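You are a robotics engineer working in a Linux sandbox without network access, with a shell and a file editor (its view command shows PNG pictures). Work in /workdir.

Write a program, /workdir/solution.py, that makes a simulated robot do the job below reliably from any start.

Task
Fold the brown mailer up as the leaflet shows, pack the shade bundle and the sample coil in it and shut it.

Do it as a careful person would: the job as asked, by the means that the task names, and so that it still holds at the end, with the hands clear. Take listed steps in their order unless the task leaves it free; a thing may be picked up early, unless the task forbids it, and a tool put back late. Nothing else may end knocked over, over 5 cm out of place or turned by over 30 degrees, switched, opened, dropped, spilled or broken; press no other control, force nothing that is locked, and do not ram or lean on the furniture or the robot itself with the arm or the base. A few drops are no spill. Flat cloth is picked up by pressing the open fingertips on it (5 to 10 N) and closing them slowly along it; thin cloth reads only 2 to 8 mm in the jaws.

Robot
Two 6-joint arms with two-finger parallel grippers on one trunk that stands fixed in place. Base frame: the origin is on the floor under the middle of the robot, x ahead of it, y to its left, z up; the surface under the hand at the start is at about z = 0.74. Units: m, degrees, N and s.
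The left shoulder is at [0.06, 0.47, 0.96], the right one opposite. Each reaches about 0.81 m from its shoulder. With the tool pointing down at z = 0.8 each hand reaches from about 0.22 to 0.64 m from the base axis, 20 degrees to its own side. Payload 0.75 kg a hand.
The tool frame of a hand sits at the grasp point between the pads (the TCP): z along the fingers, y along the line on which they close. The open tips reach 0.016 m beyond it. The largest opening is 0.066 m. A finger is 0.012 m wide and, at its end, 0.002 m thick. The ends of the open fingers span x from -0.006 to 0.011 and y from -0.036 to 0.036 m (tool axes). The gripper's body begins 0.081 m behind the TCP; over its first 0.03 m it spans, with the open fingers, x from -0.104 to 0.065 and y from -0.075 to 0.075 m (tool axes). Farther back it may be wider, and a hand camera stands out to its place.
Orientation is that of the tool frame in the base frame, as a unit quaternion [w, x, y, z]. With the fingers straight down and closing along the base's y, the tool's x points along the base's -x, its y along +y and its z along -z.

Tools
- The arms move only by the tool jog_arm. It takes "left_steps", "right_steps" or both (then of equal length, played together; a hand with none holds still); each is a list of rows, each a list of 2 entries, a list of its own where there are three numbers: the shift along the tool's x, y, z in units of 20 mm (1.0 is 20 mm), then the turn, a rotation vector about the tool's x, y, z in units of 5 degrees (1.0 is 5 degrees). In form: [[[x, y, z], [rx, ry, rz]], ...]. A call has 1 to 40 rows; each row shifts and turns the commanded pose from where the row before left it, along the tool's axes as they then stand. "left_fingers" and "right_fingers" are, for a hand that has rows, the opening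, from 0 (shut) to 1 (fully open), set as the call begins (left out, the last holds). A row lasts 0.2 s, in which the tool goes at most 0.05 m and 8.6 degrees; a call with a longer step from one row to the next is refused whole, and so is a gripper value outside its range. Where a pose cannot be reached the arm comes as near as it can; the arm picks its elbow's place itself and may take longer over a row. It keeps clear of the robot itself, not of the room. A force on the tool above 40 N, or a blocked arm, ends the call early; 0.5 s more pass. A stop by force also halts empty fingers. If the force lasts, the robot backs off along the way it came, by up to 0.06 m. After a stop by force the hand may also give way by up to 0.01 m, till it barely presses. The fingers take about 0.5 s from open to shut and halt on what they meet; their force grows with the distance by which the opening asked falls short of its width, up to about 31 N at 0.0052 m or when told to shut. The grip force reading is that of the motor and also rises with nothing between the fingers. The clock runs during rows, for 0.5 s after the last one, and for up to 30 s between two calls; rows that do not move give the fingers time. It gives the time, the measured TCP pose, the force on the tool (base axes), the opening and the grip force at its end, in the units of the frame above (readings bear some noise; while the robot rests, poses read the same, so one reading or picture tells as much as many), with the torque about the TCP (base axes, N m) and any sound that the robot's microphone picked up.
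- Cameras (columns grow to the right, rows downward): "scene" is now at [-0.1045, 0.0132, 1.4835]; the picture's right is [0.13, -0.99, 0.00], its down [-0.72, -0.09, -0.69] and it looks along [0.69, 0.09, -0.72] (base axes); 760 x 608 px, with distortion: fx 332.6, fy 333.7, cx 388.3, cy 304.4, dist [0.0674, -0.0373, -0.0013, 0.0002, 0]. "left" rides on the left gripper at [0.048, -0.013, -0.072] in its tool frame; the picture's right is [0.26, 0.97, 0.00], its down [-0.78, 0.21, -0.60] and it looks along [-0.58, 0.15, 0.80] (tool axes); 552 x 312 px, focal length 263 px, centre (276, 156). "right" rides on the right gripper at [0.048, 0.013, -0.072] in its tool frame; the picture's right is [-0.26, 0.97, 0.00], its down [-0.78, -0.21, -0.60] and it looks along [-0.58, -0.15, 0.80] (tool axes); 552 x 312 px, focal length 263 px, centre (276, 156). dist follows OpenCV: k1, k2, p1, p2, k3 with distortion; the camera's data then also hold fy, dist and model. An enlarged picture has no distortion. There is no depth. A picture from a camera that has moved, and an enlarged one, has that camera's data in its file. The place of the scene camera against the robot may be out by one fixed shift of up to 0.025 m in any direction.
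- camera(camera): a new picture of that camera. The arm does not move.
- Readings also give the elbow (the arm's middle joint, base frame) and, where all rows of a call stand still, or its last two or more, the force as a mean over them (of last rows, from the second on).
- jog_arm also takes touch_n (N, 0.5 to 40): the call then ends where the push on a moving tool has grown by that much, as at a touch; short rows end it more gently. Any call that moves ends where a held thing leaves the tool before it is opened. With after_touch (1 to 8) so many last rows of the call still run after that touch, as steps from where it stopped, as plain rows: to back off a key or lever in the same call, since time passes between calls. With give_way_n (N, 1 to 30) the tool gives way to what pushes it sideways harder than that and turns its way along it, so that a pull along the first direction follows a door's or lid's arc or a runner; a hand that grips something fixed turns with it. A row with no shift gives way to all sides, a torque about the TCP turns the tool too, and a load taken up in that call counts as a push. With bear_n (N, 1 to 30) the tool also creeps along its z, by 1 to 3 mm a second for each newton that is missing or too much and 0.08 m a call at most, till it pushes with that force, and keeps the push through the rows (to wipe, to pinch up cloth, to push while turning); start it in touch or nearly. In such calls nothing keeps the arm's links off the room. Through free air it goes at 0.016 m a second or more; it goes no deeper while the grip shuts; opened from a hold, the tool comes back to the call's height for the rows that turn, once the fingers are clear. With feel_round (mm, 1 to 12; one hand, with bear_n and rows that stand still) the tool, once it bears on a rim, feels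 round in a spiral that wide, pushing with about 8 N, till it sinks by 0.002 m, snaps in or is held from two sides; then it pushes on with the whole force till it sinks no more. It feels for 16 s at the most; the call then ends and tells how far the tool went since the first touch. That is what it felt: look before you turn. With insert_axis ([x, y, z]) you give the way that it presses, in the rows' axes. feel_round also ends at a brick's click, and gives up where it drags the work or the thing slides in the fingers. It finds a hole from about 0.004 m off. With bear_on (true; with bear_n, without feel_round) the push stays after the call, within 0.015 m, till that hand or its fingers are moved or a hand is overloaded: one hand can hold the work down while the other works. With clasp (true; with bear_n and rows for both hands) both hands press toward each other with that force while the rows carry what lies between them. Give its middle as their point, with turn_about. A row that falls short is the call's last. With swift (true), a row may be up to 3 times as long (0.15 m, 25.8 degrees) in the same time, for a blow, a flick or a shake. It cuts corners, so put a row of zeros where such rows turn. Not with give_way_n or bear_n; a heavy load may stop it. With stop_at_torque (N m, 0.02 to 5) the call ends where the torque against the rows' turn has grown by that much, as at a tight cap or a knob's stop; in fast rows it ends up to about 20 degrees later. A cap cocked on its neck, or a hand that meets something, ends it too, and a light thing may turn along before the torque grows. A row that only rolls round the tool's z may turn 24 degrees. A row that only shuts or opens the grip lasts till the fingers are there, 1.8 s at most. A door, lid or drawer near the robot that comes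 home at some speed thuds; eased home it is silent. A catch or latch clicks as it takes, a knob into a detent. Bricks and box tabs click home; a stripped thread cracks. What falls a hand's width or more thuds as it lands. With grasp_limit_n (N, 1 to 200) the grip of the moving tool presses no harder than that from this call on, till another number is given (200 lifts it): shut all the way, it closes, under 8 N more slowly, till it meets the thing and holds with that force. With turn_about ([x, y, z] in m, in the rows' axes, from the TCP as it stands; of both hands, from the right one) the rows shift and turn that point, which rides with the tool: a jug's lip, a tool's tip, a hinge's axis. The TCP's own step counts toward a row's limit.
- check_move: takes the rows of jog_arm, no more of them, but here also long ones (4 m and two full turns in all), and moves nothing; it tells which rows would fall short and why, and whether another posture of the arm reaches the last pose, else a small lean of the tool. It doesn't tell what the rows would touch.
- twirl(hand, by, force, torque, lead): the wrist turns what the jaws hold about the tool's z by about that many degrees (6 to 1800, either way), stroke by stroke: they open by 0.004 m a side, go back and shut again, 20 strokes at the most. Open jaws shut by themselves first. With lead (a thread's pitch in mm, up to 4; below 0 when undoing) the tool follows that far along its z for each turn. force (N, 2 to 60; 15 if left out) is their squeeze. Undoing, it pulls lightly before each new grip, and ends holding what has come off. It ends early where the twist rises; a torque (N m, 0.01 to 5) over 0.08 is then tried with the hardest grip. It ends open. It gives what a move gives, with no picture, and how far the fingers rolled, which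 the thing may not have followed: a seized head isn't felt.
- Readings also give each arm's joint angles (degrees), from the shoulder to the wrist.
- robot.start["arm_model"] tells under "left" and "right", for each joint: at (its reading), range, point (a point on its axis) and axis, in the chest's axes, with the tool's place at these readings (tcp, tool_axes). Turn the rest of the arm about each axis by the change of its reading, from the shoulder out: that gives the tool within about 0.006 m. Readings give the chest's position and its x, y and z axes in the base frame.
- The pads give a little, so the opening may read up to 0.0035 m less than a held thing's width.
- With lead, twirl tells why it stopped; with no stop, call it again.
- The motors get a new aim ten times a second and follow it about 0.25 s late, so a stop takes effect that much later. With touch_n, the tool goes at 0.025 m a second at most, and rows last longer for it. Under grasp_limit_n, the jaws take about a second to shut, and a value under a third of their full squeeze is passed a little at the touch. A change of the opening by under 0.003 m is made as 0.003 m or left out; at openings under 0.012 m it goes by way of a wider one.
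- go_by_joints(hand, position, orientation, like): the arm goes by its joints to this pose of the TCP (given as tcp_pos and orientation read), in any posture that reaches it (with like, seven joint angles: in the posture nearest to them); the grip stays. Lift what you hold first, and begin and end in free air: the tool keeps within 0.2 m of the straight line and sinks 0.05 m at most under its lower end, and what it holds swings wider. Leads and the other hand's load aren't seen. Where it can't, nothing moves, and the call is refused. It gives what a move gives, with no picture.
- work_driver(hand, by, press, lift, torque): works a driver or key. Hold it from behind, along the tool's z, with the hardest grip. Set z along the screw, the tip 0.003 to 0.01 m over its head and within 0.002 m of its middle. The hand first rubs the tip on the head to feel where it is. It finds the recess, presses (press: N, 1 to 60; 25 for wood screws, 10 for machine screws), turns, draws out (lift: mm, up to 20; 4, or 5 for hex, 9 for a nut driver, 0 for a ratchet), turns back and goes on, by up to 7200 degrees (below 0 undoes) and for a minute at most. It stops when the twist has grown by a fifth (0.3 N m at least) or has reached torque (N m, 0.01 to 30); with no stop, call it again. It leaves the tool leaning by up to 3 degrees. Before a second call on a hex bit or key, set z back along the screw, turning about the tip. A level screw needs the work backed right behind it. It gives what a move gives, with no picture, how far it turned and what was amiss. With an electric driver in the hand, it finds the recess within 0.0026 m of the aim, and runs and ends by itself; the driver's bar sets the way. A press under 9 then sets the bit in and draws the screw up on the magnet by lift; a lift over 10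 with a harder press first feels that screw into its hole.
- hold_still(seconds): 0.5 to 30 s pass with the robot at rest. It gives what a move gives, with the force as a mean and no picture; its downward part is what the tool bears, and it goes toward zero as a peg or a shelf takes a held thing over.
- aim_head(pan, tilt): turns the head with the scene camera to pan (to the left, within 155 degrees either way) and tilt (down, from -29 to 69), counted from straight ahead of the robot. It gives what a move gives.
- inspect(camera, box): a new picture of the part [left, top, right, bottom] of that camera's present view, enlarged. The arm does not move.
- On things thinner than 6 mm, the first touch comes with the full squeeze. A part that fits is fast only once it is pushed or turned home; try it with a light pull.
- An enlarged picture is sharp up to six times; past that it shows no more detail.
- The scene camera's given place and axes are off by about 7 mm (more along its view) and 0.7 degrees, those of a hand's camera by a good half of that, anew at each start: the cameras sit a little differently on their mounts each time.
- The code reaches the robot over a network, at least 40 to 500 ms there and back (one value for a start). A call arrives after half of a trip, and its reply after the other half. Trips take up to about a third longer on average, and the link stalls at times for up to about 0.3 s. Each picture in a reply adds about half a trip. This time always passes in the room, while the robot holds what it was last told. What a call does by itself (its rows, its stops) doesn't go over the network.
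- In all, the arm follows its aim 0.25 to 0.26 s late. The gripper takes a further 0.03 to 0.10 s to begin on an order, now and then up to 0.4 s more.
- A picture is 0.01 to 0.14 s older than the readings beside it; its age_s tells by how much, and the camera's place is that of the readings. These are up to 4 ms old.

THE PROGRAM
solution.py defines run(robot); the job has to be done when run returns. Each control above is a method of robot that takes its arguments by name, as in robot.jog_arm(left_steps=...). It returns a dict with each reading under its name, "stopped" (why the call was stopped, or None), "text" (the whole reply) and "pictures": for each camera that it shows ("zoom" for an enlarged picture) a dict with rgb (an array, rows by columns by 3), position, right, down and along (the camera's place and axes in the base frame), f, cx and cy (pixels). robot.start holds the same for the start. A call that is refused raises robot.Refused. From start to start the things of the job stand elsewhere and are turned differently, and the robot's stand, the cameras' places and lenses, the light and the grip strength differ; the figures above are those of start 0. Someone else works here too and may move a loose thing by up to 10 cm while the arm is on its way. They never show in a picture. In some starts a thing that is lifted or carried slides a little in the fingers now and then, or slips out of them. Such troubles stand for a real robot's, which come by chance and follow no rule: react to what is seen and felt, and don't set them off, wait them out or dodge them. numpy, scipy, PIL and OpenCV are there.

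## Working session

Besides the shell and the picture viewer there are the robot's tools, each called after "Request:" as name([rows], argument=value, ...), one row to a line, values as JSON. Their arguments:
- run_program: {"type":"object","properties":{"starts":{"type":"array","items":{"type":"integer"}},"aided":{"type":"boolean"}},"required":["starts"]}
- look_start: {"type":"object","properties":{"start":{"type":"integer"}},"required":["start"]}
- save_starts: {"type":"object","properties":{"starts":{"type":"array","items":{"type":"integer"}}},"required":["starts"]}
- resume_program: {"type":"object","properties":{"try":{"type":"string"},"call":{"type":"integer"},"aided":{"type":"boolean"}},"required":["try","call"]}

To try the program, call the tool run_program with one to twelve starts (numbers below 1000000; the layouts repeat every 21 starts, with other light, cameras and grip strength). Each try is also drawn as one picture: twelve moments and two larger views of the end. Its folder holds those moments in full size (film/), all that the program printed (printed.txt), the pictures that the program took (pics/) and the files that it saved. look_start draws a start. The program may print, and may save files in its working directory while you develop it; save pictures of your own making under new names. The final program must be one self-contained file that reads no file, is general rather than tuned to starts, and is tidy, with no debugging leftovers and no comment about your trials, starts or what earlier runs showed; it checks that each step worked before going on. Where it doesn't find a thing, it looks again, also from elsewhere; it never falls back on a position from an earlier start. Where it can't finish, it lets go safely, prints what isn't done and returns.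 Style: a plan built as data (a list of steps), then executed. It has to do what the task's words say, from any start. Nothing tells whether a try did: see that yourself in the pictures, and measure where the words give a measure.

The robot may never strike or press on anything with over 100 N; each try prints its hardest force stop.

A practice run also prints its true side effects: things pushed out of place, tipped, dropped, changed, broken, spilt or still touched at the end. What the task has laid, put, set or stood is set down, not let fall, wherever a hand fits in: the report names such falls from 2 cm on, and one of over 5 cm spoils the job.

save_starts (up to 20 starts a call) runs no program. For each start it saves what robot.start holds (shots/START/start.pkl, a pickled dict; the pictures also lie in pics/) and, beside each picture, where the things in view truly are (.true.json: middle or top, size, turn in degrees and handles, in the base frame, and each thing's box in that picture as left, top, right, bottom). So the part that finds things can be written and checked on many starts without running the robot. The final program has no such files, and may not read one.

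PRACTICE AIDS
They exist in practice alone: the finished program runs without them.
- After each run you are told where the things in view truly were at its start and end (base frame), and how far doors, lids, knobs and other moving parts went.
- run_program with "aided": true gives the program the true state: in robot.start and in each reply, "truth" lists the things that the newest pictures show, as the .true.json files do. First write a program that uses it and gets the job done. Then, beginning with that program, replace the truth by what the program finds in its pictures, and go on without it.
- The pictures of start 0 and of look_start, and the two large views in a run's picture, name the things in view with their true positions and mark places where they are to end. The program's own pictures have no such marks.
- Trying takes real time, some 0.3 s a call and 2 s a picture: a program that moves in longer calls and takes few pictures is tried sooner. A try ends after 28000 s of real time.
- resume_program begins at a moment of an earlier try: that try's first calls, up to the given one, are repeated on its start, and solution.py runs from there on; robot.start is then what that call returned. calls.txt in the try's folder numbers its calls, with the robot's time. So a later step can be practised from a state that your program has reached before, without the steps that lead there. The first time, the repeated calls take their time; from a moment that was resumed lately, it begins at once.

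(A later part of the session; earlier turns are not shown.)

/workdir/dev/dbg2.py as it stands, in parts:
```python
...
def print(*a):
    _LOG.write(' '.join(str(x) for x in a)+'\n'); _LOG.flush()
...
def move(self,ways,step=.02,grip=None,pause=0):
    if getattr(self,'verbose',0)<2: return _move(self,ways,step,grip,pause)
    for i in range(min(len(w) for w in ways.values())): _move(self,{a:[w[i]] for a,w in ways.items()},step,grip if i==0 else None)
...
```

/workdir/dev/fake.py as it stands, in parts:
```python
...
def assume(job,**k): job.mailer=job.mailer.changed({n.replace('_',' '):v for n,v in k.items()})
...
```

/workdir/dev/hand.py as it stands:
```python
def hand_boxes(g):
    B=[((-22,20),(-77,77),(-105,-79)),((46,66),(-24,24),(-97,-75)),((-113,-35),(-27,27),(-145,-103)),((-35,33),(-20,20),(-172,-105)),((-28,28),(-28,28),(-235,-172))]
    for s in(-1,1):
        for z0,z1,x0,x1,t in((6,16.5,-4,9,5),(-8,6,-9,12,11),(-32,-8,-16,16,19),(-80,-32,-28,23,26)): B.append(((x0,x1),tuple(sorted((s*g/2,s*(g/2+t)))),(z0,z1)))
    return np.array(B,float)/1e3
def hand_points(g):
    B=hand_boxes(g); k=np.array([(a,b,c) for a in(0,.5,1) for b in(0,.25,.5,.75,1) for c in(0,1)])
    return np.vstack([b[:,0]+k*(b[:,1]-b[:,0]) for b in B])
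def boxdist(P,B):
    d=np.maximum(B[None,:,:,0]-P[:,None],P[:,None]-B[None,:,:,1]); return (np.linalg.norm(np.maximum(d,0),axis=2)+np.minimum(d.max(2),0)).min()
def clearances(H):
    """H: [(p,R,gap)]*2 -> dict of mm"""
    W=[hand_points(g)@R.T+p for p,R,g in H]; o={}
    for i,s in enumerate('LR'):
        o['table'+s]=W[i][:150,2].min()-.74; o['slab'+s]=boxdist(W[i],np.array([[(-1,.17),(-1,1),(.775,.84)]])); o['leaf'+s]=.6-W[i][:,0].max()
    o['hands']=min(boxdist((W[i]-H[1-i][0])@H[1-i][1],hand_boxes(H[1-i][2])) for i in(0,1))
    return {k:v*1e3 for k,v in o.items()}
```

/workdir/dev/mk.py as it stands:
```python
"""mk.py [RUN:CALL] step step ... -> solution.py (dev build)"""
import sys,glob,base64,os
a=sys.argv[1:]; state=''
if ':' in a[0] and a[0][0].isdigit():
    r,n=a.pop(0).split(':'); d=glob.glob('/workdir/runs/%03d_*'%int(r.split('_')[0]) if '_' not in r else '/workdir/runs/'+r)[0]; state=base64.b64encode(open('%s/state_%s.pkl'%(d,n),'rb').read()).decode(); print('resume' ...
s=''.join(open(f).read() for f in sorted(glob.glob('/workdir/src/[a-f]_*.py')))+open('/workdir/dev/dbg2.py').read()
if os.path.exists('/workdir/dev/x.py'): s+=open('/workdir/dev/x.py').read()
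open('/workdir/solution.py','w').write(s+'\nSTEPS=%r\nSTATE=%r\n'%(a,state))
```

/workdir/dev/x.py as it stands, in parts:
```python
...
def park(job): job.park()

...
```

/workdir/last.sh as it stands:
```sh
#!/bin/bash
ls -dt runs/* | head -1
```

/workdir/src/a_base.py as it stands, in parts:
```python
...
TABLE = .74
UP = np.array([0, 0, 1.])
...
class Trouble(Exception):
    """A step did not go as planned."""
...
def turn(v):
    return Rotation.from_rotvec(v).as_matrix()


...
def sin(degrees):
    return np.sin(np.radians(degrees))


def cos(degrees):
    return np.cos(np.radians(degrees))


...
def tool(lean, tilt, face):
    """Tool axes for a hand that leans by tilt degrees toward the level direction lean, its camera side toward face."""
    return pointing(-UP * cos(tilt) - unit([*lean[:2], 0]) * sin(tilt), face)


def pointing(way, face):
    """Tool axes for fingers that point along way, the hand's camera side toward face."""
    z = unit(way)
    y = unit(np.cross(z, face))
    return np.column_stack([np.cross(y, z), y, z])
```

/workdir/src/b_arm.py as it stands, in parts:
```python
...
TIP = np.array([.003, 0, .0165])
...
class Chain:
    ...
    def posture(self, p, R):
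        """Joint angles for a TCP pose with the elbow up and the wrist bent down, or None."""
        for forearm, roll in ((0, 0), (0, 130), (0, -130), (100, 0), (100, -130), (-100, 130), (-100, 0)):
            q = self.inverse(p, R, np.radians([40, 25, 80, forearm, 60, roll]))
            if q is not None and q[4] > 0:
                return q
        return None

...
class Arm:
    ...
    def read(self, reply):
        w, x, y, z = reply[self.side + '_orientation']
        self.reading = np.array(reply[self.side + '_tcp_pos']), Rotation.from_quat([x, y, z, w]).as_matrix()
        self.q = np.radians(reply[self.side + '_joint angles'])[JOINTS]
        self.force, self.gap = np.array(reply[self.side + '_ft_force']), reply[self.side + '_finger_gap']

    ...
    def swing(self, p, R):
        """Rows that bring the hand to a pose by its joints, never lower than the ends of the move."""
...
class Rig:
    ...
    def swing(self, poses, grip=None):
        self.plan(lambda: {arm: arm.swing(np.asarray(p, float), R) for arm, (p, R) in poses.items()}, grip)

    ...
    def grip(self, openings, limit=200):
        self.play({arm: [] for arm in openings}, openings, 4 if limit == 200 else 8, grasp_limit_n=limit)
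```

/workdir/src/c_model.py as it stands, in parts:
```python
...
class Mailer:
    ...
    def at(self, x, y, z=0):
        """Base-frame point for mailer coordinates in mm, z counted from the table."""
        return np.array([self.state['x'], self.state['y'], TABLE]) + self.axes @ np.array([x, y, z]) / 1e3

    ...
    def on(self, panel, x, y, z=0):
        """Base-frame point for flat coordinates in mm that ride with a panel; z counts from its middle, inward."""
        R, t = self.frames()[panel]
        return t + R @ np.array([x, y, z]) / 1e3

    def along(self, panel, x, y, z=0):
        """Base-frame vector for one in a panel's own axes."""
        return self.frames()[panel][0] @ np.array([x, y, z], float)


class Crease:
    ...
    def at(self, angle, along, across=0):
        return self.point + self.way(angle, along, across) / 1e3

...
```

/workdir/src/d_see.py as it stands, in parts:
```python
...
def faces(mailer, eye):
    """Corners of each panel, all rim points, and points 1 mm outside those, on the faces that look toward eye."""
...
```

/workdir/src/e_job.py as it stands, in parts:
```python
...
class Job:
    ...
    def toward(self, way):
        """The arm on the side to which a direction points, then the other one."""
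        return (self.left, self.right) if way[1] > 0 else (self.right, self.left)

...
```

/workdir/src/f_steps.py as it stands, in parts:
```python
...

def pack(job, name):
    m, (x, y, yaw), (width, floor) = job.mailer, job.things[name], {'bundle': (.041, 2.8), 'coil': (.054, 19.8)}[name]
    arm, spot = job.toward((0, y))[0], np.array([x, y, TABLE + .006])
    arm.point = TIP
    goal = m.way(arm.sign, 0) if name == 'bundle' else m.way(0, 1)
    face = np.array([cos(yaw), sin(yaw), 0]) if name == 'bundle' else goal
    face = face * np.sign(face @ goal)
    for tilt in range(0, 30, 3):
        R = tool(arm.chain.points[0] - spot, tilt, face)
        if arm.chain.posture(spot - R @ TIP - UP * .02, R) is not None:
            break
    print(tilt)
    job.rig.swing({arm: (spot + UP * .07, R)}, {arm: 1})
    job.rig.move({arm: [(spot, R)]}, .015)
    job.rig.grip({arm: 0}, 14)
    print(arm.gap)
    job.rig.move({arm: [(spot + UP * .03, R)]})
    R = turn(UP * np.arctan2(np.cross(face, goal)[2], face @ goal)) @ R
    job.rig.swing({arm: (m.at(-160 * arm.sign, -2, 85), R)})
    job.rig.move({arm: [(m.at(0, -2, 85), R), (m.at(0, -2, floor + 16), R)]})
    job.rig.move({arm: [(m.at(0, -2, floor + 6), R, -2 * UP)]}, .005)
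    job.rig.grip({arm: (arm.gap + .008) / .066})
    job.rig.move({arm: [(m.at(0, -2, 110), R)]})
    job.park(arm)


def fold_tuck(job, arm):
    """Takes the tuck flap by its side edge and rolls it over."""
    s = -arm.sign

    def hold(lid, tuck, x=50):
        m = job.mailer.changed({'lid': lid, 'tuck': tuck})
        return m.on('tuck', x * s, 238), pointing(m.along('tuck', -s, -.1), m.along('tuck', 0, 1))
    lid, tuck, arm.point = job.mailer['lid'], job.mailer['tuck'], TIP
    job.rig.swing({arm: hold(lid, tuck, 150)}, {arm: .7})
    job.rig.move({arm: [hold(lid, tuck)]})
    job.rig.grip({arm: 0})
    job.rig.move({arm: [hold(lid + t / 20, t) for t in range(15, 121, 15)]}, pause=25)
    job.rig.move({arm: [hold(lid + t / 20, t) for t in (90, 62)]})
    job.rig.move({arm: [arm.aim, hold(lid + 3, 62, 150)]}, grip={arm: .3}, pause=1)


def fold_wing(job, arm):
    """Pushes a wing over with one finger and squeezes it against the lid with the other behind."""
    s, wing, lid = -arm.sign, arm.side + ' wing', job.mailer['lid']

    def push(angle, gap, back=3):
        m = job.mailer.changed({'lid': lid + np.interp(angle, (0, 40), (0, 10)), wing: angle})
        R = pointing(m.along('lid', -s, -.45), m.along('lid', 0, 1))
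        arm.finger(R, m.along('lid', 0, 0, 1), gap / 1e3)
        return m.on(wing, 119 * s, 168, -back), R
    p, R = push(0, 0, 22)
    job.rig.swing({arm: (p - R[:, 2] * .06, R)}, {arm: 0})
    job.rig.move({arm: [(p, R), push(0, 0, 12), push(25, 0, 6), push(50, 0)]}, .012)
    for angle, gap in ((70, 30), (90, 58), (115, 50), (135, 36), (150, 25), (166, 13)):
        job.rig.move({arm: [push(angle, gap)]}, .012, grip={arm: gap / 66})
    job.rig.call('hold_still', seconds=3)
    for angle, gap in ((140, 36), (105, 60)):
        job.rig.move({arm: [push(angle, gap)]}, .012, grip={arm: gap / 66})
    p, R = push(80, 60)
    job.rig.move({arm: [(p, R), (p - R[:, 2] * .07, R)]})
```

```bash
cd /workdir; python3 - <<'E'
s=open('src/f_steps.py').read()
a=s.index('def pack(job, name):'); b=s.index('def fold_tuck')
s=s[:a]+'''def grasp_axes(arm, spot, faces):
    """The most upright tool axes with which the arm reaches a spot, the camera side toward one of faces."""
    for tilt in range(0, 31, 3):
        options = []
        for face in faces:
            R = tool(arm.chain.points[0] - spot, tilt, face)
            q = arm.chain.posture(spot - R @ TIP - UP * .02, R)
            if q is not None:
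                options.append((abs(q[5]), face, R))
        if options:
            return min(options, key=lambda option: option[0])[1:]
    raise Trouble(f'the {arm.side} arm cannot reach its place')


def pack(job, name):
    m, (x, y, yaw), (width, floor) = job.mailer, job.things[name], {'bundle': (.041, 2.8), 'coil': (.054, 19.8)}[name]
    arm, spot = job.toward((0, y))[0], np.array([x, y, TABLE + .006])
    arm.point = TIP
    goal = m.way(arm.sign, 0) if name == 'bundle' else m.way(0, -1)
    way = np.array([cos(yaw), sin(yaw), 0]) if name == 'bundle' else goal
    face, R = grasp_axes(arm, spot, (way, -way))
    job.rig.swing({arm: (spot + UP * .07, R)}, {arm: 1})
    job.rig.move({arm: [(spot, R)]}, .015)
    job.rig.grip({arm: 0}, 14)
    print(arm.gap)
    job.rig.move({arm: [(spot + UP * .03, R)]})
    R = turn(UP * np.arctan2(np.cross(face, goal)[2], face @ goal)) @ R
    job.rig.swing({arm: (m.at(-160 * arm.sign, -2, 85), R)})
    job.rig.move({arm: [(m.at(0, -2, 85), R), (m.at(0, -2, floor + 16), R)]})
    job.rig.move({arm: [(m.at(0, -2, floor + 6), R, -2 * UP)]}, .005)
    job.rig.grip({arm: (arm.gap + .008) / .066})
    job.rig.move({arm: [(m.at(0, -2, 110), R)]})
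    job.park(arm)


'''+s[b:]
open('src/f_steps.py','w').write(s)
E
cat > dev/fk_close.sh <<'E'
python3 dev/mk.py begin calibrate 'assume(job,x=.359,y=-.003,yaw=-87.6,front=88,back=88,lid=-38,left_outer=90,right_outer=90,left_top=90,right_top=90,left_inner=90,right_inner=90,left_front_ear=90,right_front_ear=90,left_back_ear=90,right_back_ear=90)' 'job.__dict__.update(things={"bundle":(.43,-.33,20),"coil":(.4,.33,0)})' "$@"; python3 dev/fake.py 2 c | tail -n +14 | grep -v saved
E
sh dev/fk_close.sh 'pack(job,"bundle")' 'pack(job,"coil")' 'hold_box(job,job.left)' 'fold_tuck(job,job.right)' 'assume(job,tuck=58)' 'fold_wing(job,job.right)'
```

```text
== pack(job,"bundle")
0.0
    lim2r=16@37 ~base_r=7@37
== pack(job,"coil")
0.0
    lim2l=16@47 ~Lid_l=9@47 ~T_l=9@47
== hold_box(job,job.left)
    J5l=21@55 ~F_l=-2@54 ~Lfe_l=6@53 ~Li_l=5@53 ~Lo_l=2@53 ~Lt_l=2@53
== fold_tuck(job,job.right)
    J5l=21@56 leafR=17@56 lim2r=19@57 ~F_l=-1@56 ~Lfe_l=6@56 ~Li_l=5@56 ~Lid_r=9@59 ~Lo_l=2@56 ~Lt_l=2@56 ~Rw_r=-1@59 ~T_r=-5@59
== assume(job,tuck=58)
    
== fold_wing(job,job.right)
    J5l=21@62 leafR=-1@62 lim2r=17@63 ~F_l=-1@62 ~Lfe_l=6@62 ~Li_l=5@62 ~Lid_r=-9@68 ~Lo_l=2@62 ~Lt_l=2@62 ~Rw_r=-13@69 ~T_r=7@69
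```

```bash
cd /workdir; python3 dev/mk.py 58:200 items 'pack(job,"bundle")!' 'pack(job,"coil")!' items look 'hold_box(job,job.left)' 'fold_tuck(job,job.right)!' look 'fold_wing(job,job.right)!' look
```

```text
resume runs/058_start2 200
```

Request:
resume_program(try="runs/058_start2", call=200, aided=true)

```text
start 2: the program ran to its end; ended at 675 s after 49 calls; force stops 0; side effects: none; picture: runs/059_start2/film.png
truly, at the start (base frame, m): brown mailer middle [0.341, -0.035, 0.741], turned -90.0 degrees; shade bundle middle [0.622, -0.321, 0.748], turned -50.0 degrees; brown mailer inside top [0.345, -0.035, 0.743], turned -90.0 degrees; sample coil middle [0.448, 0.323, 0.749], turned 30.0 degrees; brown mailer right inner wall middle [0.342, -0.223, 0.741], turned to -0.0 degrees (shut 90.0, open 0.0); brown mailer right wall top middle [0.342, -0.191, 0.741], turned to -0.0 degrees (shut 90.0, open 0.0); brown mailer right outer wall middle [0.342, -0.158, 0.741], turned to -0.0 degrees (shut 90.0, open 0.0); brown mailer right back ear middle [0.421, -0.147, 0.741], turned to 0.0 degrees (shut 90.0, open 0.0); brown mailer left wall top middle [0.341, 0.121, 0.741], turned to -0.0 degrees (shut 90.0, open 0.0); brown mailer right front ear middle [0.262, -0.147, 0.741], turned to -0.0 degrees (shut 90.0, open 0.0); brown mailer left inner wall middle [0.341, 0.153, 0.741], turned to -0.0 degrees (shut 90.0, open 0.0); brown mailer left outer wall middle [0.341, 0.088, 0.741], turned to -0.0 degrees (shut 90.0, open 0.0); brown mailer left front ear middle [0.262, 0.077, 0.741], turned to -0.0 degrees (shut 90.0, open 0.0); brown mailer left back ear middle [0.421, 0.078, 0.741], turned to 0.0 degrees (shut 90.0, open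 0.0); brown mailer right lid wing middle [0.502, -0.138, 0.741], turned to 0.0 degrees (shut 90.0, open 0.0); brown mailer back wall middle [0.423, -0.035, 0.741], turned to -0.0 degrees (shut 90.0, open 0.0)
truly, at the end (base frame, m): brown mailer middle [0.31, 0.059, 0.789], turned -113.0 degrees; shade bundle middle [0.361, -0.076, 0.748], turned -83.0 degrees; brown mailer inside top [0.313, 0.057, 0.786], turned -113.0 degrees; sample coil middle [0.695, -0.005, 0.767], turned -2.0 degrees; brown mailer right wall top middle [0.324, -0.045, 0.816], turned to 89.3 degrees (shut 90.0, open 0.0); brown mailer right front ear middle [0.287, -0.028, 0.828], turned to 89.4 degrees (shut 90.0, open 0.0); brown mailer right outer wall middle [0.298, -0.038, 0.803], turned to 89.5 degrees (shut 90.0, open 0.0); brown mailer left front ear middle [0.357, 0.137, 0.825], turned to 89.4 degrees (shut 90.0, open 0.0); brown mailer front wall middle [0.314, 0.058, 0.848], turned to 90.1 degrees (shut 90.0, open 0.0); brown mailer left inner wall middle [0.37, 0.128, 0.8], turned to 91.0 degrees (shut 90.0, open 0.0); brown mailer left outer wall middle [0.372, 0.134, 0.8], turned to 89.5 degrees (shut 90.0, open 0.0); brown mailer right lid wing middle [0.384, -0.086, 0.761], turned to 0.2 degrees (shut 90.0, open 0.0); brown mailer left back ear middle [0.381, 0.126, 0.773], turned to 89.4 degrees (shut 90.0, open 0.0); brown mailer back wall middle [0.355, 0.039, 0.755], turned to 89.7 degrees (shut 90.0, open 0.0); brown mailer lid middle [0.425, 0.009, 0.759], turned to -35.7 degrees (shut 90.0, open 0.0); brown mailer left lid wing middle [0.466, 0.104, 0.757], turned to -1.4 degrees (shut 90.0, open 0.0)
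truly, parts that move: brown mailer right inner wall turns from 90 (shut) to 0 (open) degrees: -0 at the start, -0 to 90.2 on the way, 90 at the end; brown mailer right wall top turns from 90 (shut) to 0 (open) degrees: -0 at the start, -0 to 89.3 on the way, 89.3 at the end; brown mailer right outer wall turns from 90 (shut) to 0 (open) degrees: -0 at the start, -0 to 89.5 on the way, 89.5 at the end; brown mailer right back ear turns from 90 (shut) to 0 (open) degrees: 0 at the start, 0 to 89.4 on the way, 89.4 at the end; brown mailer left wall top turns from 90 (shut) to 0 (open) degrees: -0 at the start, -0 to 99.2 on the way, 88.3 at the end; brown mailer right front ear turns from 90 (shut) to 0 (open) degrees: -0 at the start, -0 to 89.4 on the way, 89.4 at the end; brown mailer left inner wall turns from 90 (shut) to 0 (open) degrees: -0 at the start, -1.3 to 110.5 on the way, 91 at the end; brown mailer left outer wall turns from 90 (shut) to 0 (open) degrees: -0 at the start, -0 to 90.5 on the way, 89.5 at the end
```

```bash
cd /workdir; d=$(./last.sh); echo $d; cat $d/log.txt; ls $d $d/pics
```

```text
runs/059_start2
== items
{'bundle': (array([329., 249.,   8.]), -50.0, 0), 'coil': (array([-322.,  103.,    9.]), 30.0, 0)}
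   saved 201
== pack(job,"bundle")
[202] r [330 248 75] e[ 1 -1 -1] F[ 2 -11 0] M(359,-3,-87.6) F=89 B=89 Lid=-38 T=1 Lfe=89 Lbe=89 Lo=90 Lt=88 Li=91 Rfe=89 Rbe=89 Ro=90 Rt=89 Ri=90 Rw=1
[203] r [330 250 6] e[1 1 0] F[0 1 2] M(359,-3,-87.6) F=89 B=89 Lid=-38 T=1 Lfe=89 Lbe=89 Lo=90 Lt=88 Li=91 Rfe=89 Rbe=89 Ro=90 Rt=89 Ri=90 Rw=1
[204] r [331 248 0] e[ 2 -1 -6] F[0 1 2] M(359,-3,-87.6) F=89 B=89 Lid=-38 T=1 Lfe=89 Lbe=89 Lo=90 Lt=88 Li=91 Rfe=89 Rbe=89 Ro=90 Rt=89 Ri=90 Rw=1
0.0386
[205] r [330 249 35] e[ 1 0 -1] F[ 1 -1 -3] M(359,-3,-87.6) F=89 B=89 Lid=-38 T=1 Lfe=89 Lbe=89 Lo=90 Lt=88 Li=91 Rfe=89 Rbe=89 Ro=90 Rt=89 Ri=90 Rw=1
[206] r [180 98 84] e[ 1 1 -1] F[-6 3 -2] M(320,36,-106.0 t2) F=89 B=89 Lid=-38 T=1 Lfe=89 Lbe=89 Lo=90 Lt=88 Li=91 Rfe=89 Rbe=89 Ro=90 Rt=89 Ri=90 Rw=1
[207] r [181 98 20] e[-1 -1 1] F[0 1 2] M(305,197,-103.9 t3) F=89 B=89 Lid=-43 T=1 Lfe=89 Lbe=89 Lo=90 Lt=88 Li=91 Rfe=89 Rbe=89 Ro=90 Rt=89 Ri=90 Rw=-2
[208] r [185 95 6] e[ 2 -2 -3] F[ 3 -1 2] M(306,197,-103.7 t9) F=89 B=89 Lid=-43 T=1 Lfe=89 Lbe=89 Lo=90 Lt=88 Li=91 Rfe=89 Rbe=89 Ro=90 Rt=89 Ri=90 Rw=-2
[209] r [184 95 5] e[ 2 -2 -4] F[-1 0 1] M(306,197,-103.7 t9) F=89 B=89 Lid=-43 T=1 Lfe=89 Lbe=89 Lo=90 Lt=88 Li=91 Rfe=89 Rbe=89 Ro=90 Rt=89 Ri=90 Rw=-2
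[210] r [184 88 109] e[ 1 -1 -1] F[ 0 -1 -2] M(308,195,-102.0) F=89 B=89 Lid=-42 T=1 Lfe=89 Lbe=89 Lo=90 Lt=88 Li=91 Rfe=89 Rbe=89 Ro=90 Rt=89 Ri=90 Rw=-2
[211] r [509 133 231] e[0 2 1] F[-3 3 1] M(308,195,-102.0) F=89 B=89 Lid=-42 T=1 Lfe=89 Lbe=89 Lo=90 Lt=88 Li=91 Rfe=89 Rbe=89 Ro=90 Rt=89 Ri=90 Rw=-2
   saved 211
== pack(job,"coil")
[212] l [-155 118 75] e[-1 0 -1] F[ 0 -5 1] M(319,178,-94.0 t61) F=89 B=89 Lid=-40 T=1 Lfe=89 Lbe=89 Lo=90 Lt=88 Li=91 Rfe=89 Rbe=89 Ro=90 Rt=89 Ri=90 Rw=-2
[213] l [-155 112 8] e[6 0 2] F[1 0 5] M(323,173,-95.0 t73) F=89 B=89 Lid=-23 T=1 Lfe=89 Lbe=89 Lo=90 Lt=88 Li=91 Lw=-6 Rfe=89 Rbe=89 Ro=90 Rt=89 Ri=90 Rw=-2
[214] l [-158 115 4] e[ 1 -1 -2] F[1 0 5] M(311,182,-98.0 t67) F=89 B=89 Lid=-31 T=2 Lfe=89 Lbe=89 Lo=90 Lt=88 Li=91 Lw=-1 Rfe=89 Rbe=89 Ro=90 Rt=89 Ri=90 Rw=-2
0.0174
[215] l [-158 114 33] e[ 1 -2 -3] F[ 0 0 -3] M(311,182,-98.0 t67) F=89 B=89 Lid=-31 T=2 Lfe=89 Lbe=89 Lo=90 Lt=88 Li=91 Lw=-1 Rfe=89 Rbe=89 Ro=90 Rt=89 Ri=90 Rw=-2
[216] l [17 45 82] e[-1 -1 -3] F[-1 0 -3] M(307,181,-97.4 t65) F=89 B=89 Lid=-34 T=2 Lfe=89 Lbe=89 Lo=90 Lt=88 Li=91 Lw=-1 Rfe=89 Rbe=89 Ro=90 Rt=89 Ri=90 Rw=-2
[217] l [77 79 36] e[-1 1 0] F[1 2 1] M(282,78,-92.0 t65) F=89 B=89 Lid=-34 T=1 Lfe=89 Lbe=89 Lo=90 Lt=88 Li=91 Lw=-1 Rfe=89 Rbe=89 Ro=90 Rt=89 Ri=90 Rw=-2
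[218] l [77 79 32] e[1 2 6] F[1 3 9] M(285,78,-94.0 t65) F=90 B=90 Lid=-34 T=1 Lfe=89 Lbe=89 Lo=90 Lt=88 Li=91 Lw=-1 Rfe=89 Rbe=89 Ro=90 Rt=89 Ri=90 Rw=-2
[219] l [77 79 31] e[1 1 6] F[-4 -2 10] M(285,78,-94.0 t65) F=90 B=90 Lid=-34 T=1 Lfe=89 Lbe=89 Lo=90 Lt=88 Li=91 Lw=-1 Rfe=89 Rbe=89 Ro=90 Rt=89 Ri=90 Rw=-2
[220] l [ 76 78 108] e[-1 0 -2] F[ 1 1 -3] M(285,79,-94.0 t65) F=90 B=90 Lid=-34 T=1 Lfe=89 Lbe=89 Lo=90 Lt=88 Li=91 Lw=-1 Rfe=89 Rbe=89 Ro=90 Rt=89 Ri=90 Rw=-2
[221] l [-254 29 229] e[ 0 2 -1] F[3 4 0] M(285,79,-94.0 t65) F=90 B=90 Lid=-34 T=1 Lfe=89 Lbe=89 Lo=90 Lt=88 Li=91 Lw=-1 Rfe=89 Rbe=89 Ro=90 Rt=89 Ri=90 Rw=-2
   saved 221
== items
{'bundle': (array([147.,  85.,   8.]), -83.0, 0), 'coil': (array([ 55., 415.,  27.]), -2.0, 90)}
   saved 222
== look
[223] look M(285,79,-94.0 t65) F=90 B=90 Lid=-34 T=1 Lfe=89 Lbe=89 Lo=90 Lt=88 Li=91 Lw=-1 Rfe=89 Rbe=89 Ro=90 Rt=89 Ri=90 Rw=-2
   saved 223
== hold_box(job,job.left)
  [228] left hand out of reach, approached as far as the arm can: row 4 (row 4: the arm would meet the robot's body; short by 0.003 m and 0.0 degrees)
   saved 228
== fold_tuck(job,job.right)
[229] r [105 129 167] e[ 0 -1 1] F[ 3 -3 3] M(297,55,-104.3 t25) F=90 B=90 Lid=-36 T=1 Lfe=89 Lbe=89 Lo=90 Lt=88 Li=91 Lw=-1 Rfe=89 Rbe=89 Ro=90 Rt=89 Ri=90 Rw=-2
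[230] r [ 8 110 167] e[ 0 -2 1] F[ 4 -3 2] M(297,55,-104.0 t25) F=90 B=90 Lid=-36 T=1 Lfe=89 Lbe=89 Lo=90 Lt=88 Li=91 Lw=-1 Rfe=89 Rbe=89 Ro=90 Rt=89 Ri=90 Rw=-2
[231] r [ 7 111 167] e[-1 -1 1] F[ 3 -1 3] M(297,55,-104.0 t25) F=90 B=90 Lid=-36 T=1 Lfe=89 Lbe=89 Lo=90 Lt=88 Li=91 Lw=-1 Rfe=89 Rbe=89 Ro=90 Rt=89 Ri=90 Rw=-2
[232] r [ 16 52 147] e[1 0 0] F[ 3 -1 2] M(310,59,-113.1 t64) F=90 B=90 Lid=-36 T=1 Lfe=89 Lbe=89 Lo=90 Lt=88 Li=91 Lw=-1 Rfe=89 Rbe=89 Ro=90 Rt=89 Ri=90
[233] r [ 16 52 147] e[ 0 -1 0] F[2 0 2] M(310,59,-113.1 t64) F=90 B=90 Lid=-36 T=1 Lfe=89 Lbe=89 Lo=90 Lt=88 Li=91 Lw=-1 Rfe=89 Rbe=89 Ro=90 Rt=89 Ri=90
[234] r [ 10 70 170] e[0 1 1] F[ 1 -1 -3] M(310,59,-113.1 t64) F=90 B=90 Lid=-36 T=1 Lfe=89 Lbe=89 Lo=90 Lt=88 Li=91 Lw=-1 Rfe=89 Rbe=89 Ro=90 Rt=89 Ri=90
[235] r [104 103 170] e[0 0 0] F[-5 3 -4] M(310,59,-113.1 t64) F=90 B=90 Lid=-36 T=1 Lfe=89 Lbe=89 Lo=90 Lt=88 Li=91 Lw=-1 Rfe=89 Rbe=89 Ro=90 Rt=89 Ri=90
   saved 235
== look
[236] look M(310,59,-113.1 t64) F=90 B=90 Lid=-36 T=1 Lfe=89 Lbe=89 Lo=90 Lt=88 Li=91 Lw=-1 Rfe=89 Rbe=89 Ro=90 Rt=89 Ri=90
   saved 236
== fold_wing(job,job.right)
[237] r [173 118 114] e[0 0 1] F[-3 3 -4] M(310,59,-113.1 t64) F=90 B=90 Lid=-36 T=1 Lfe=89 Lbe=89 Lo=90 Lt=88 Li=91 Lw=-1 Rfe=89 Rbe=89 Ro=90 Rt=89 Ri=90
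[238] r [108 53 123] e[0 0 0] F[-4 2 -4] M(310,59,-113.1 t64) F=90 B=90 Lid=-36 T=1 Lfe=89 Lbe=89 Lo=90 Lt=88 Li=91 Lw=-1 Rfe=89 Rbe=89 Ro=90 Rt=89 Ri=90
[239] r [ 98 47 128] e[0 0 1] F[ 3 -2 2] M(310,59,-113.1 t64) F=90 B=90 Lid=-36 T=1 Lfe=89 Lbe=89 Lo=90 Lt=88 Li=91 Lw=-1 Rfe=89 Rbe=89 Ro=90 Rt=89 Ri=90
[240] r [ 86 44 129] e[1 0 0] F[ 4 -1 2] M(310,59,-113.1 t64) F=90 B=90 Lid=-36 T=1 Lfe=89 Lbe=89 Lo=90 Lt=88 Li=91 Lw=-1 Rfe=89 Rbe=89 Ro=90 Rt=89 Ri=90
[241] r [ 70 47 128] e[0 1 1] F[ 3 -2 2] M(310,59,-113.1 t64) F=90 B=90 Lid=-36 T=1 Lfe=89 Lbe=89 Lo=90 Lt=88 Li=91 Lw=-1 Rfe=89 Rbe=89 Ro=90 Rt=89 Ri=90
[242] r [ 58 51 126] e[0 0 1] F[ 5 -2 2] M(310,59,-113.1 t64) F=90 B=90 Lid=-36 T=1 Lfe=89 Lbe=89 Lo=90 Lt=88 Li=91 Lw=-1 Rfe=89 Rbe=89 Ro=90 Rt=89 Ri=90
[243] r [ 51 57 122] e[ 0 -1 1] F[ 4 -1 2] M(310,59,-113.1 t64) F=90 B=90 Lid=-36 T=1 Lfe=89 Lbe=89 Lo=90 Lt=88 Li=91 Lw=-1 Rfe=89 Rbe=89 Ro=90 Rt=89 Ri=90
[244] r [ 47 65 118] e[ 0 -1 0] F[ 4 -2 2] M(310,59,-113.1 t64) F=90 B=90 Lid=-36 T=1 Lfe=89 Lbe=89 Lo=90 Lt=88 Li=91 Lw=-1 Rfe=89 Rbe=89 Ro=90 Rt=89 Ri=90
[246] r [ 56 54 124] e[0 0 1] F[-4 2 -4] M(310,59,-113.1 t64) F=90 B=90 Lid=-36 T=1 Lfe=89 Lbe=89 Lo=90 Lt=88 Li=91 Lw=-1 Rfe=89 Rbe=89 Ro=90 Rt=89 Ri=90
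[247] r [ 75 45 129] e[-1 0 1] F[-3 2 -4] M(310,59,-113.1 t64) F=90 B=90 Lid=-36 T=1 Lfe=89 Lbe=89 Lo=90 Lt=88 Li=91 Lw=-1 Rfe=89 Rbe=89 Ro=90 Rt=89 Ri=90
[248] r [154 59 154] e[-1 1 0] F[-4 2 -3] M(310,59,-113.1 t64) F=90 B=90 Lid=-36 T=1 Lfe=89 Lbe=89 Lo=90 Lt=88 Li=91 Lw=-1 Rfe=89 Rbe=89 Ro=90 Rt=89 Ri=90
   saved 248
== look
[249] look M(310,59,-113.1 t64) F=90 B=90 Lid=-36 T=1 Lfe=89 Lbe=89 Lo=90 Lt=88 Li=91 Lw=-1 Rfe=89 Rbe=89 Ro=90 Rt=89 Ri=90
   saved 249
runs/059_start2:
calls.txt
film
film.png
log.txt
pics
printed.txt
rec.pkl
solution.py
state_201.pkl
state_211.pkl
state_221.pkl
state_222.pkl
state_223.pkl
state_228.pkl
state_235.pkl
state_236.pkl
state_248.pkl
state_249.pkl

runs/059_start2/pics:
250_zoom.json
250_zoom.png
251_scene.json
251_scene.png
273_scene.json
273_scene.png
274_zoom.json
274_zoom.png
288_zoom.json
288_zoom.png
301_zoom.json
301_zoom.png
```

```bash
cd /workdir; python3 - <<'E'
s=open('src/f_steps.py').read()
a=s.index('def pack(job, name):'); b=s.index('def fold_tuck')
s=s[:a]+'''def pack(job, name):
    m, (x, y, yaw), (width, floor) = job.mailer, job.things[name], {'bundle': (.041, 2.8), 'coil': (.054, 19.8)}[name]
    arm, spot = job.toward((0, y))[0], np.array([x, y, TABLE + .007])
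    arm.point = TIP
    way = np.array([cos(yaw), sin(yaw), 0]) if name == 'bundle' else m.way(arm.sign, 0)
    face, R = grasp_axes(arm, spot, (way, -way))
    job.rig.swing({arm: (spot + UP * .07, R)}, {arm: 1})
    job.rig.move({arm: [(spot, R)]}, .015)
    job.rig.grip({arm: 0}, 14)
    print(arm.gap)
    job.rig.move({arm: [(spot + UP * .05, R)]})
    R = tool(m.way(0, -1), 4, m.way(arm.sign, 0))
    job.rig.swing({arm: (m.at(-280 * arm.sign, -20, 150), R)})
    job.rig.move({arm: [(m.at(0, -25, 130), R), (m.at(0, 1, 85), R), (m.at(0, 1, floor + 16), R)]})
    job.rig.move({arm: [(m.at(0, 1, floor + 7), R, -2 * UP)]}, .005)
    job.rig.grip({arm: (arm.gap + .006) / .066})
    job.rig.move({arm: [(m.at(0, 0, 75), R), (m.at(0, -25, 130), R)]})
    job.park(arm)


'''+s[b:]
open('src/f_steps.py','w').write(s)
E
sed -i 's/"bundle":(.43,-.33,20),"coil":(.4,.33,0)/"bundle":(.622,-.321,-50),"coil":(.448,.323,0)/' dev/fk_close.sh
sh dev/fk_close.sh 'pack(job,"bundle")' 'pack(job,"coil")'
python3 dev/mk.py 58:200 items 'pack(job,"bundle")!' 'pack(job,"coil")!' items look 
```

```text
== pack(job,"bundle")
0.0
    leafR=-117@32 lim2r=7@32 ~base_r=8@38
== pack(job,"coil")
0.0
    lim2l=18@47 lim6l=21@46
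resume runs/058_start2 200
```

Request:
resume_program(try="runs/058_start2", call=200, aided=true)

```text
start 2: the program ran to its end; ended at 622 s after 23 calls; force stops 0; side effects: none; picture: runs/060_start2/film.png
truly, at the start (base frame, m): brown mailer middle [0.341, -0.035, 0.741], turned -90.0 degrees; shade bundle middle [0.622, -0.321, 0.748], turned -50.0 degrees; brown mailer inside top [0.345, -0.035, 0.743], turned -90.0 degrees; sample coil middle [0.448, 0.323, 0.749], turned 30.0 degrees; brown mailer right inner wall middle [0.342, -0.223, 0.741], turned to -0.0 degrees (shut 90.0, open 0.0); brown mailer right wall top middle [0.342, -0.191, 0.741], turned to -0.0 degrees (shut 90.0, open 0.0); brown mailer right outer wall middle [0.342, -0.158, 0.741], turned to -0.0 degrees (shut 90.0, open 0.0); brown mailer right back ear middle [0.421, -0.147, 0.741], turned to 0.0 degrees (shut 90.0, open 0.0); brown mailer left wall top middle [0.341, 0.121, 0.741], turned to -0.0 degrees (shut 90.0, open 0.0); brown mailer right front ear middle [0.262, -0.147, 0.741], turned to -0.0 degrees (shut 90.0, open 0.0); brown mailer left inner wall middle [0.341, 0.153, 0.741], turned to -0.0 degrees (shut 90.0, open 0.0); brown mailer left outer wall middle [0.341, 0.088, 0.741], turned to -0.0 degrees (shut 90.0, open 0.0); brown mailer left front ear middle [0.262, 0.077, 0.741], turned to -0.0 degrees (shut 90.0, open 0.0); brown mailer left back ear middle [0.421, 0.078, 0.741], turned to 0.0 degrees (shut 90.0, open 0.0); brown mailer right lid wing middle [0.502, -0.138, 0.741], turned to 0.0 degrees (shut 90.0, open 0.0); brown mailer back wall middle [0.423, -0.035, 0.741], turned to -0.0 degrees (shut 90.0, open 0.0)
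truly, at the end (base frame, m): brown mailer middle [0.359, -0.003, 0.741], turned -88.0 degrees; shade bundle middle [0.361, -0.005, 0.751], turned -87.0 degrees; brown mailer inside top [0.363, -0.002, 0.743], turned -88.0 degrees; sample coil middle [0.363, 0.003, 0.769], turned -149.0 degrees; brown mailer left lid wing middle [0.439, 0.104, 0.84], turned to 0.1 degrees (shut 90.0, open 0.0); brown mailer right lid wing middle [0.447, -0.103, 0.84], turned to 1.2 degrees (shut 90.0, open 0.0); brown mailer right wall top middle [0.363, -0.093, 0.801], turned to 89.3 degrees (shut 90.0, open 0.0); brown mailer left wall top middle [0.356, 0.088, 0.801], turned to 88.3 degrees (shut 90.0, open 0.0); brown mailer right outer wall middle [0.363, -0.096, 0.771], turned to 89.5 degrees (shut 90.0, open 0.0); brown mailer right front ear middle [0.333, -0.094, 0.77], turned to 89.4 degrees (shut 90.0, open 0.0); brown mailer left outer wall middle [0.355, 0.091, 0.771], turned to 89.5 degrees (shut 90.0, open 0.0); brown mailer right inner wall middle [0.363, -0.089, 0.772], turned to 90.0 degrees (shut 90.0, open 0.0); brown mailer left front ear middle [0.326, 0.086, 0.77], turned to 89.4 degrees (shut 90.0, open 0.0); brown mailer left inner wall middle [0.356, 0.084, 0.772], turned to 91.0 degrees (shut 90.0, open 0.0); brown mailer tuck flap middle [0.49, 0.003, 0.899], turned to 1.0 degrees (shut 90.0, open 0.0); brown mailer lid middle [0.443, 0.001, 0.84], turned to -37.9 degrees (shut 90.0, open 0.0)
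truly, parts that move: brown mailer right inner wall turns from 90 (shut) to 0 (open) degrees: -0 at the start, -0 to 90 on the way, 90 at the end; brown mailer right wall top turns from 90 (shut) to 0 (open) degrees: -0 at the start, -0 to 89.3 on the way, 89.3 at the end; brown mailer right outer wall turns from 90 (shut) to 0 (open) degrees: -0 at the start, -0 to 89.5 on the way, 89.5 at the end; brown mailer right back ear turns from 90 (shut) to 0 (open) degrees: 0 at the start, 0 to 0 on the way, 0 at the end; brown mailer left wall top turns from 90 (shut) to 0 (open) degrees: -0 at the start, -0 to 88.3 on the way, 88.3 at the end; brown mailer right front ear turns from 90 (shut) to 0 (open) degrees: -0 at the start, -0 to 89.4 on the way, 89.4 at the end; brown mailer left inner wall turns from 90 (shut) to 0 (open) degrees: -0 at the start, -0 to 91 on the way, 91 at the end; brown mailer left outer wall turns from 90 (shut) to 0 (open) degrees: -0 at the start, -0 to 89.5 on the way, 89.5 at the end
```

```bash
cd /workdir; cat > log.sh <<'E'
#!/bin/sh
# prints the newest log, leaving out angles that did not change from the line before
d=$(/workdir/last.sh); echo $d
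python3 - "$d" <<'P'
import sys,re
prev={}
for l in open(sys.argv[1]+'/log.txt'):
    l=l.rstrip()
    if 'M(' in l:
        head,rest=l.split('M(',1); pose,rest=rest.split(')',1)
        cur=dict(re.findall(r'(\w+)=(-?\d+)',rest)); out=[]
        for k in {**prev,**cur}:
            v=int(cur.get(k,0))
            if k not in prev or abs(v-prev[k])>1 or 'look' in head and v!=prev[k]: out.append('%s=%d'%(k,v)); prev[k]=v
        l=head+'M('+pose+') '+' '.join(out)
    print(l)
P
E
chmod +x log.sh; ./log.sh
```

```text
runs/060_start2
== items
{'bundle': (array([329., 249.,   8.]), -50.0, 0), 'coil': (array([-322.,  103.,    9.]), 30.0, 0)}
   saved 201
== pack(job,"bundle")
[202] r [330 249 76] e[ 1 0 -1] F[ 2 -11 1] M(359,-3,-87.6) F=89 B=89 Lid=-38 T=1 Lfe=89 Lbe=89 Lo=90 Lt=88 Li=91 Rfe=89 Rbe=89 Ro=90 Rt=89 Ri=90 Rw=1
[203] r [331 249 6] e[ 2 0 -1] F[ 0 -3 2] M(359,-3,-87.6) 
[204] r [331 249 4] e[ 2 0 -3] F[0 1 3] M(359,-3,-87.6) 
0.0386
[205] r [330 250 57] e[1 1 0] F[-1 3 -4] M(359,-3,-87.6) 
[206] r [280 -18 149] e[ 0 2 -1] F[-1 4 -1] M(359,-3,-87.6) 
[207] r [ 0 3 20] e[0 2 1] F[-1 1 2] M(359,-3,-87.6) 
[208] r [4 0 8] e[ 4 -1 -2] F[ 6 -4 4] M(359,-3,-87.6) 
[209] r [4 0 7] e[ 4 -1 -3] F[ 2 -1 2] M(359,-3,-87.6) 
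[210] r [ 0 -26 131] e[ 0 -1 1] F[-8 4 -1] M(359,-3,-87.6) 
[211] r [326 -42 231] e[0 1 1] F[-2 5 2] M(359,-3,-87.6) 
   saved 211
== pack(job,"coil")
[212] l [-323 103 76] e[-1 0 -1] F[-2 -5 0] M(359,-3,-87.6) 
[213] l [-323 103 7] e[-1 0 0] F[0 2 3] M(359,-3,-87.6) 
[214] l [-323 102 5] e[-1 -1 -2] F[1 1 4] M(359,-3,-87.6) 
0.0526
[215] l [-323 102 55] e[-1 -1 -2] F[-1 -1 -4] M(359,-3,-87.6) 
[216] l [-281 -20 149] e[-1 0 -1] F[ 2 4 -1] M(359,-3,-87.6) 
[217] l [-2 3 35] e[-2 2 -1] F[1 1 1] M(359,-3,-87.6) 
[218] l [-2 2 27] e[-2 2 0] F[ 1 -1 5] M(359,-3,-87.6) 
[219] l [-2 3 24] e[-2 2 -3] F[0 0 2] M(359,-3,-87.6) 
[220] l [ -2 -25 128] e[-2 0 -2] F[ 3 1 -2] M(359,-3,-87.6) 
[221] l [-334 -13 230] e[0 2 0] F[2 4 2] M(359,-3,-87.6) 
   saved 221
== items
{'bundle': (array([ 2.,  2., 11.]), -87.0, 0), 'coil': (array([-6.,  4., 29.]), -149.0, 0)}
   saved 222
== look
[223] look M(359,-3,-87.6) 
   saved 223
```

```bash
cd /workdir; python3 dev/mk.py 60:223 'hold_box(job,job.left)' 'fold_tuck(job,job.right)!' look 'fold_wing(job,job.right)!' look
```

```text
resume runs/060_start2 223
```

Request:
resume_program(try="runs/060_start2", call=223, aided=true)

```text
start 2: the program ran to its end; ended at 684 s after 26 calls; force stops 0; side effects: mailer front is still touched; picture: runs/061_start2/film.png
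truly, at the start (base frame, m): brown mailer middle [0.341, -0.035, 0.741], turned -90.0 degrees; shade bundle middle [0.622, -0.321, 0.748], turned -50.0 degrees; brown mailer inside top [0.345, -0.035, 0.743], turned -90.0 degrees; sample coil middle [0.448, 0.323, 0.749], turned 30.0 degrees; brown mailer right inner wall middle [0.342, -0.223, 0.741], turned to -0.0 degrees (shut 90.0, open 0.0); brown mailer right wall top middle [0.342, -0.191, 0.741], turned to -0.0 degrees (shut 90.0, open 0.0); brown mailer right outer wall middle [0.342, -0.158, 0.741], turned to -0.0 degrees (shut 90.0, open 0.0); brown mailer right back ear middle [0.421, -0.147, 0.741], turned to 0.0 degrees (shut 90.0, open 0.0); brown mailer left wall top middle [0.341, 0.121, 0.741], turned to -0.0 degrees (shut 90.0, open 0.0); brown mailer right front ear middle [0.262, -0.147, 0.741], turned to -0.0 degrees (shut 90.0, open 0.0); brown mailer left inner wall middle [0.341, 0.153, 0.741], turned to -0.0 degrees (shut 90.0, open 0.0); brown mailer left outer wall middle [0.341, 0.088, 0.741], turned to -0.0 degrees (shut 90.0, open 0.0); brown mailer left front ear middle [0.262, 0.077, 0.741], turned to -0.0 degrees (shut 90.0, open 0.0); brown mailer left back ear middle [0.421, 0.078, 0.741], turned to 0.0 degrees (shut 90.0, open 0.0); brown mailer right lid wing middle [0.502, -0.138, 0.741], turned to 0.0 degrees (shut 90.0, open 0.0); brown mailer back wall middle [0.423, -0.035, 0.741], turned to -0.0 degrees (shut 90.0, open 0.0)
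truly, at the end (base frame, m): brown mailer middle [0.352, -0.002, 0.742], turned -89.0 degrees; shade bundle middle [0.353, -0.005, 0.752], turned -88.0 degrees; brown mailer inside top [0.356, -0.002, 0.744], turned -89.0 degrees; sample coil middle [0.355, 0.003, 0.77], turned -150.0 degrees; brown mailer front wall middle [0.3, -0.004, 0.771], turned to 90.0 degrees (shut 90.0, open 0.0); brown mailer left inner wall middle [0.349, 0.084, 0.773], turned to 91.1 degrees (shut 90.0, open 0.0); brown mailer left wall top middle [0.349, 0.088, 0.801], turned to 88.2 degrees (shut 90.0, open 0.0); brown mailer left outer wall middle [0.349, 0.091, 0.772], turned to 89.5 degrees (shut 90.0, open 0.0); brown mailer right lid wing middle [0.411, -0.104, 0.852], turned to 9.0 degrees (shut 90.0, open 0.0); brown mailer back wall middle [0.403, -0.001, 0.773], turned to 91.0 degrees (shut 90.0, open 0.0); brown mailer left lid wing middle [0.409, 0.103, 0.851], turned to 0.1 degrees (shut 90.0, open 0.0); brown mailer lid middle [0.412, -0.001, 0.851], turned to -13.5 degrees (shut 90.0, open 0.0); brown mailer right front ear middle [0.325, -0.093, 0.77], turned to 89.4 degrees (shut 90.0, open 0.0); brown mailer right wall top middle [0.353, -0.093, 0.801], turned to 89.2 degrees (shut 90.0, open 0.0); brown mailer right inner wall middle [0.354, -0.089, 0.773], turned to 90.1 degrees (shut 90.0, open 0.0); brown mailer right outer wall middle [0.354, -0.096, 0.772], turned to 89.5 degrees (shut 90.0, open 0.0)
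truly, parts that move: brown mailer right inner wall turns from 90 (shut) to 0 (open) degrees: -0 at the start, -0 to 90.1 on the way, 90.1 at the end; brown mailer right wall top turns from 90 (shut) to 0 (open) degrees: -0 at the start, -0 to 89.3 on the way, 89.2 at the end; brown mailer right outer wall turns from 90 (shut) to 0 (open) degrees: -0 at the start, -0 to 89.5 on the way, 89.5 at the end; brown mailer right back ear turns from 90 (shut) to 0 (open) degrees: 0 at the start, 0 to 0 on the way, 0 at the end; brown mailer left wall top turns from 90 (shut) to 0 (open) degrees: -0 at the start, -0 to 88.3 on the way, 88.2 at the end; brown mailer right front ear turns from 90 (shut) to 0 (open) degrees: -0 at the start, -0 to 89.5 on the way, 89.4 at the end; brown mailer left inner wall turns from 90 (shut) to 0 (open) degrees: -0 at the start, -0 to 91.1 on the way, 91.1 at the end; brown mailer left outer wall turns from 90 (shut) to 0 (open) degrees: -0 at the start, -0 to 89.5 on the way, 89.5 at the end
```

```bash
cd /workdir; ./log.sh; ls $(./last.sh)/pics
```

```text
runs/061_start2
== hold_box(job,job.left)
   saved 228
== fold_tuck(job,job.right)
[229] r [152 130 160] e[0 0 0] F[ 1 -6 2] M(359,-2,-87.0 t1) F=90 B=89 Lid=-38 T=1 Lfe=89 Lbe=89 Lo=90 Lt=88 Li=91 Rfe=89 Rbe=89 Ro=90 Rt=89 Ri=90 Rw=1
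[230] r [ 51 129 161] e[-1 -3 0] F[ 3 -6 2] M(359,-2,-87.0 t1) 
[231] r [ 52 130 161] e[-1 -2 1] F[ 3 -6 2] M(358,-1,-87.0 t1) Lid=-40
[232] r [ 51 77 149] e[-2 -1 3] F[-1 1 4] M(358,-1,-86.6) Lid=-31 T=117 Rw=-15
[233] r [ 51 77 149] e[-2 -2 3] F[0 1 4] M(358,-1,-86.9) 
[234] r [ 51 97 167] e[-2 -1 0] F[ 1 -5 2] M(358,-1,-87.0) Lid=-36 T=62 Rw=-2
[235] r [154 99 167] e[1 0 0] F[ 0 4 -3] M(357,-1,-87.0) 
   saved 235
== look
[236] look M(357,-1,-87.2) F=89 B=90 Rw=-1
   saved 236
== fold_wing(job,job.right)
[237] r [174 117 113] e[0 0 0] F[ 1 -7 2] M(357,-1,-86.9) 
[238] r [117 59 122] e[ 7 6 -2] F[ 1 6 -3] M(357,0,-86.6 t3) F=91 Lid=-21 Rw=14
[239] r [104 55 127] e[7 6 0] F[ 4 -4 1] M(356,-1,-87.2 t4) Lid=-18 Rw=20
[240] r [ 91 51 129] e[6 5 1] F[ 6 -4 2] M(356,-1,-87.2 t4) Lid=-10
[241] r [ 74 54 127] e[5 6 0] F[ 5 -3 2] M(355,-1,-87.2 t4) Lid=-7
[242] r [ 63 59 125] e[4 5 0] F[ 4 -4 1] M(355,-1,-87.2 t4) 
[243] r [ 56 64 122] e[4 4 0] F[ 4 -5 2] M(355,-1,-86.9 t3) Rw=16
[244] r [ 50 72 118] e[3 3 1] F[ 3 -4 2] M(355,-1,-87.2 t3) Lid=-12 Rw=12
[246] r [ 57 59 123] e[1 2 0] F[-3 6 -4] M(354,-1,-87.9 t3) Lid=-4 Rw=14
[247] r [ 74 53 129] e[0 2 1] F[-3 6 -3] M(352,-2,-88.5 t3) Lid=0
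[248] r [154 69 153] e[1 1 0] F[-1 4 -2] M(352,-2,-88.8 t1) Lid=-14 Rw=9
   saved 248
== look
[249] look M(352,-2,-88.8 t1) F=90 B=91
   saved 249
277_zoom.json
277_zoom.png
291_zoom.json
291_zoom.png
304_zoom.json
304_zoom.png
```

```bash
cd /workdir; python3 - <<'E'
s=open('src/f_steps.py').read()
s=s.replace("np.interp(angle, (0, 40), (0, 10)), wing: angle})","np.interp(angle, (0, 35, 90), (0, 20, 8)), wing: angle})")
s=s.replace("return m.on(wing, 119 * s, 168, -back), R","return m.on(wing, 115 * s, 143, -back), R")
s=s.replace("R = pointing(m.along('lid', -s, -.45), m.along('lid', 0, 1))","R = pointing(m.along('lid', -s, -.6), m.along('lid', 0, 1))")
s=s.replace("[(p, R), push(0, 0, 12), push(25, 0, 6), push(50, 0)]","[(p, R), push(0, 0, 12), push(20, 0, 4), push(35, 0, 0), push(50, 0, 0)]")
open('src/f_steps.py','w').write(s)
E
sh dev/fk_close.sh 'hold_box(job,job.left)' 'assume(job,tuck=60)' 'fold_wing(job,job.right)'
python3 dev/mk.py 61:236 'fold_wing(job,job.right)!!' look
```

```text
== hold_box(job,job.left)
    J5l=21@35 ~F_l=-2@34 ~Lfe_l=6@33 ~Li_l=5@33 ~Lo_l=2@33 ~Lt_l=2@33
== assume(job,tuck=60)
    
== fold_wing(job,job.right)
    J5l=21@36 leafR=-4@36 lim2r=16@37 tableR=25@37 ~F_l=-1@36 ~Lfe_l=6@36 ~Li_l=5@36 ~Lid_r=-6@43 ~Lo_l=2@36 ~Lt_l=2@36 ~Rw_r=-9@38
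resume runs/061_start2 236
```

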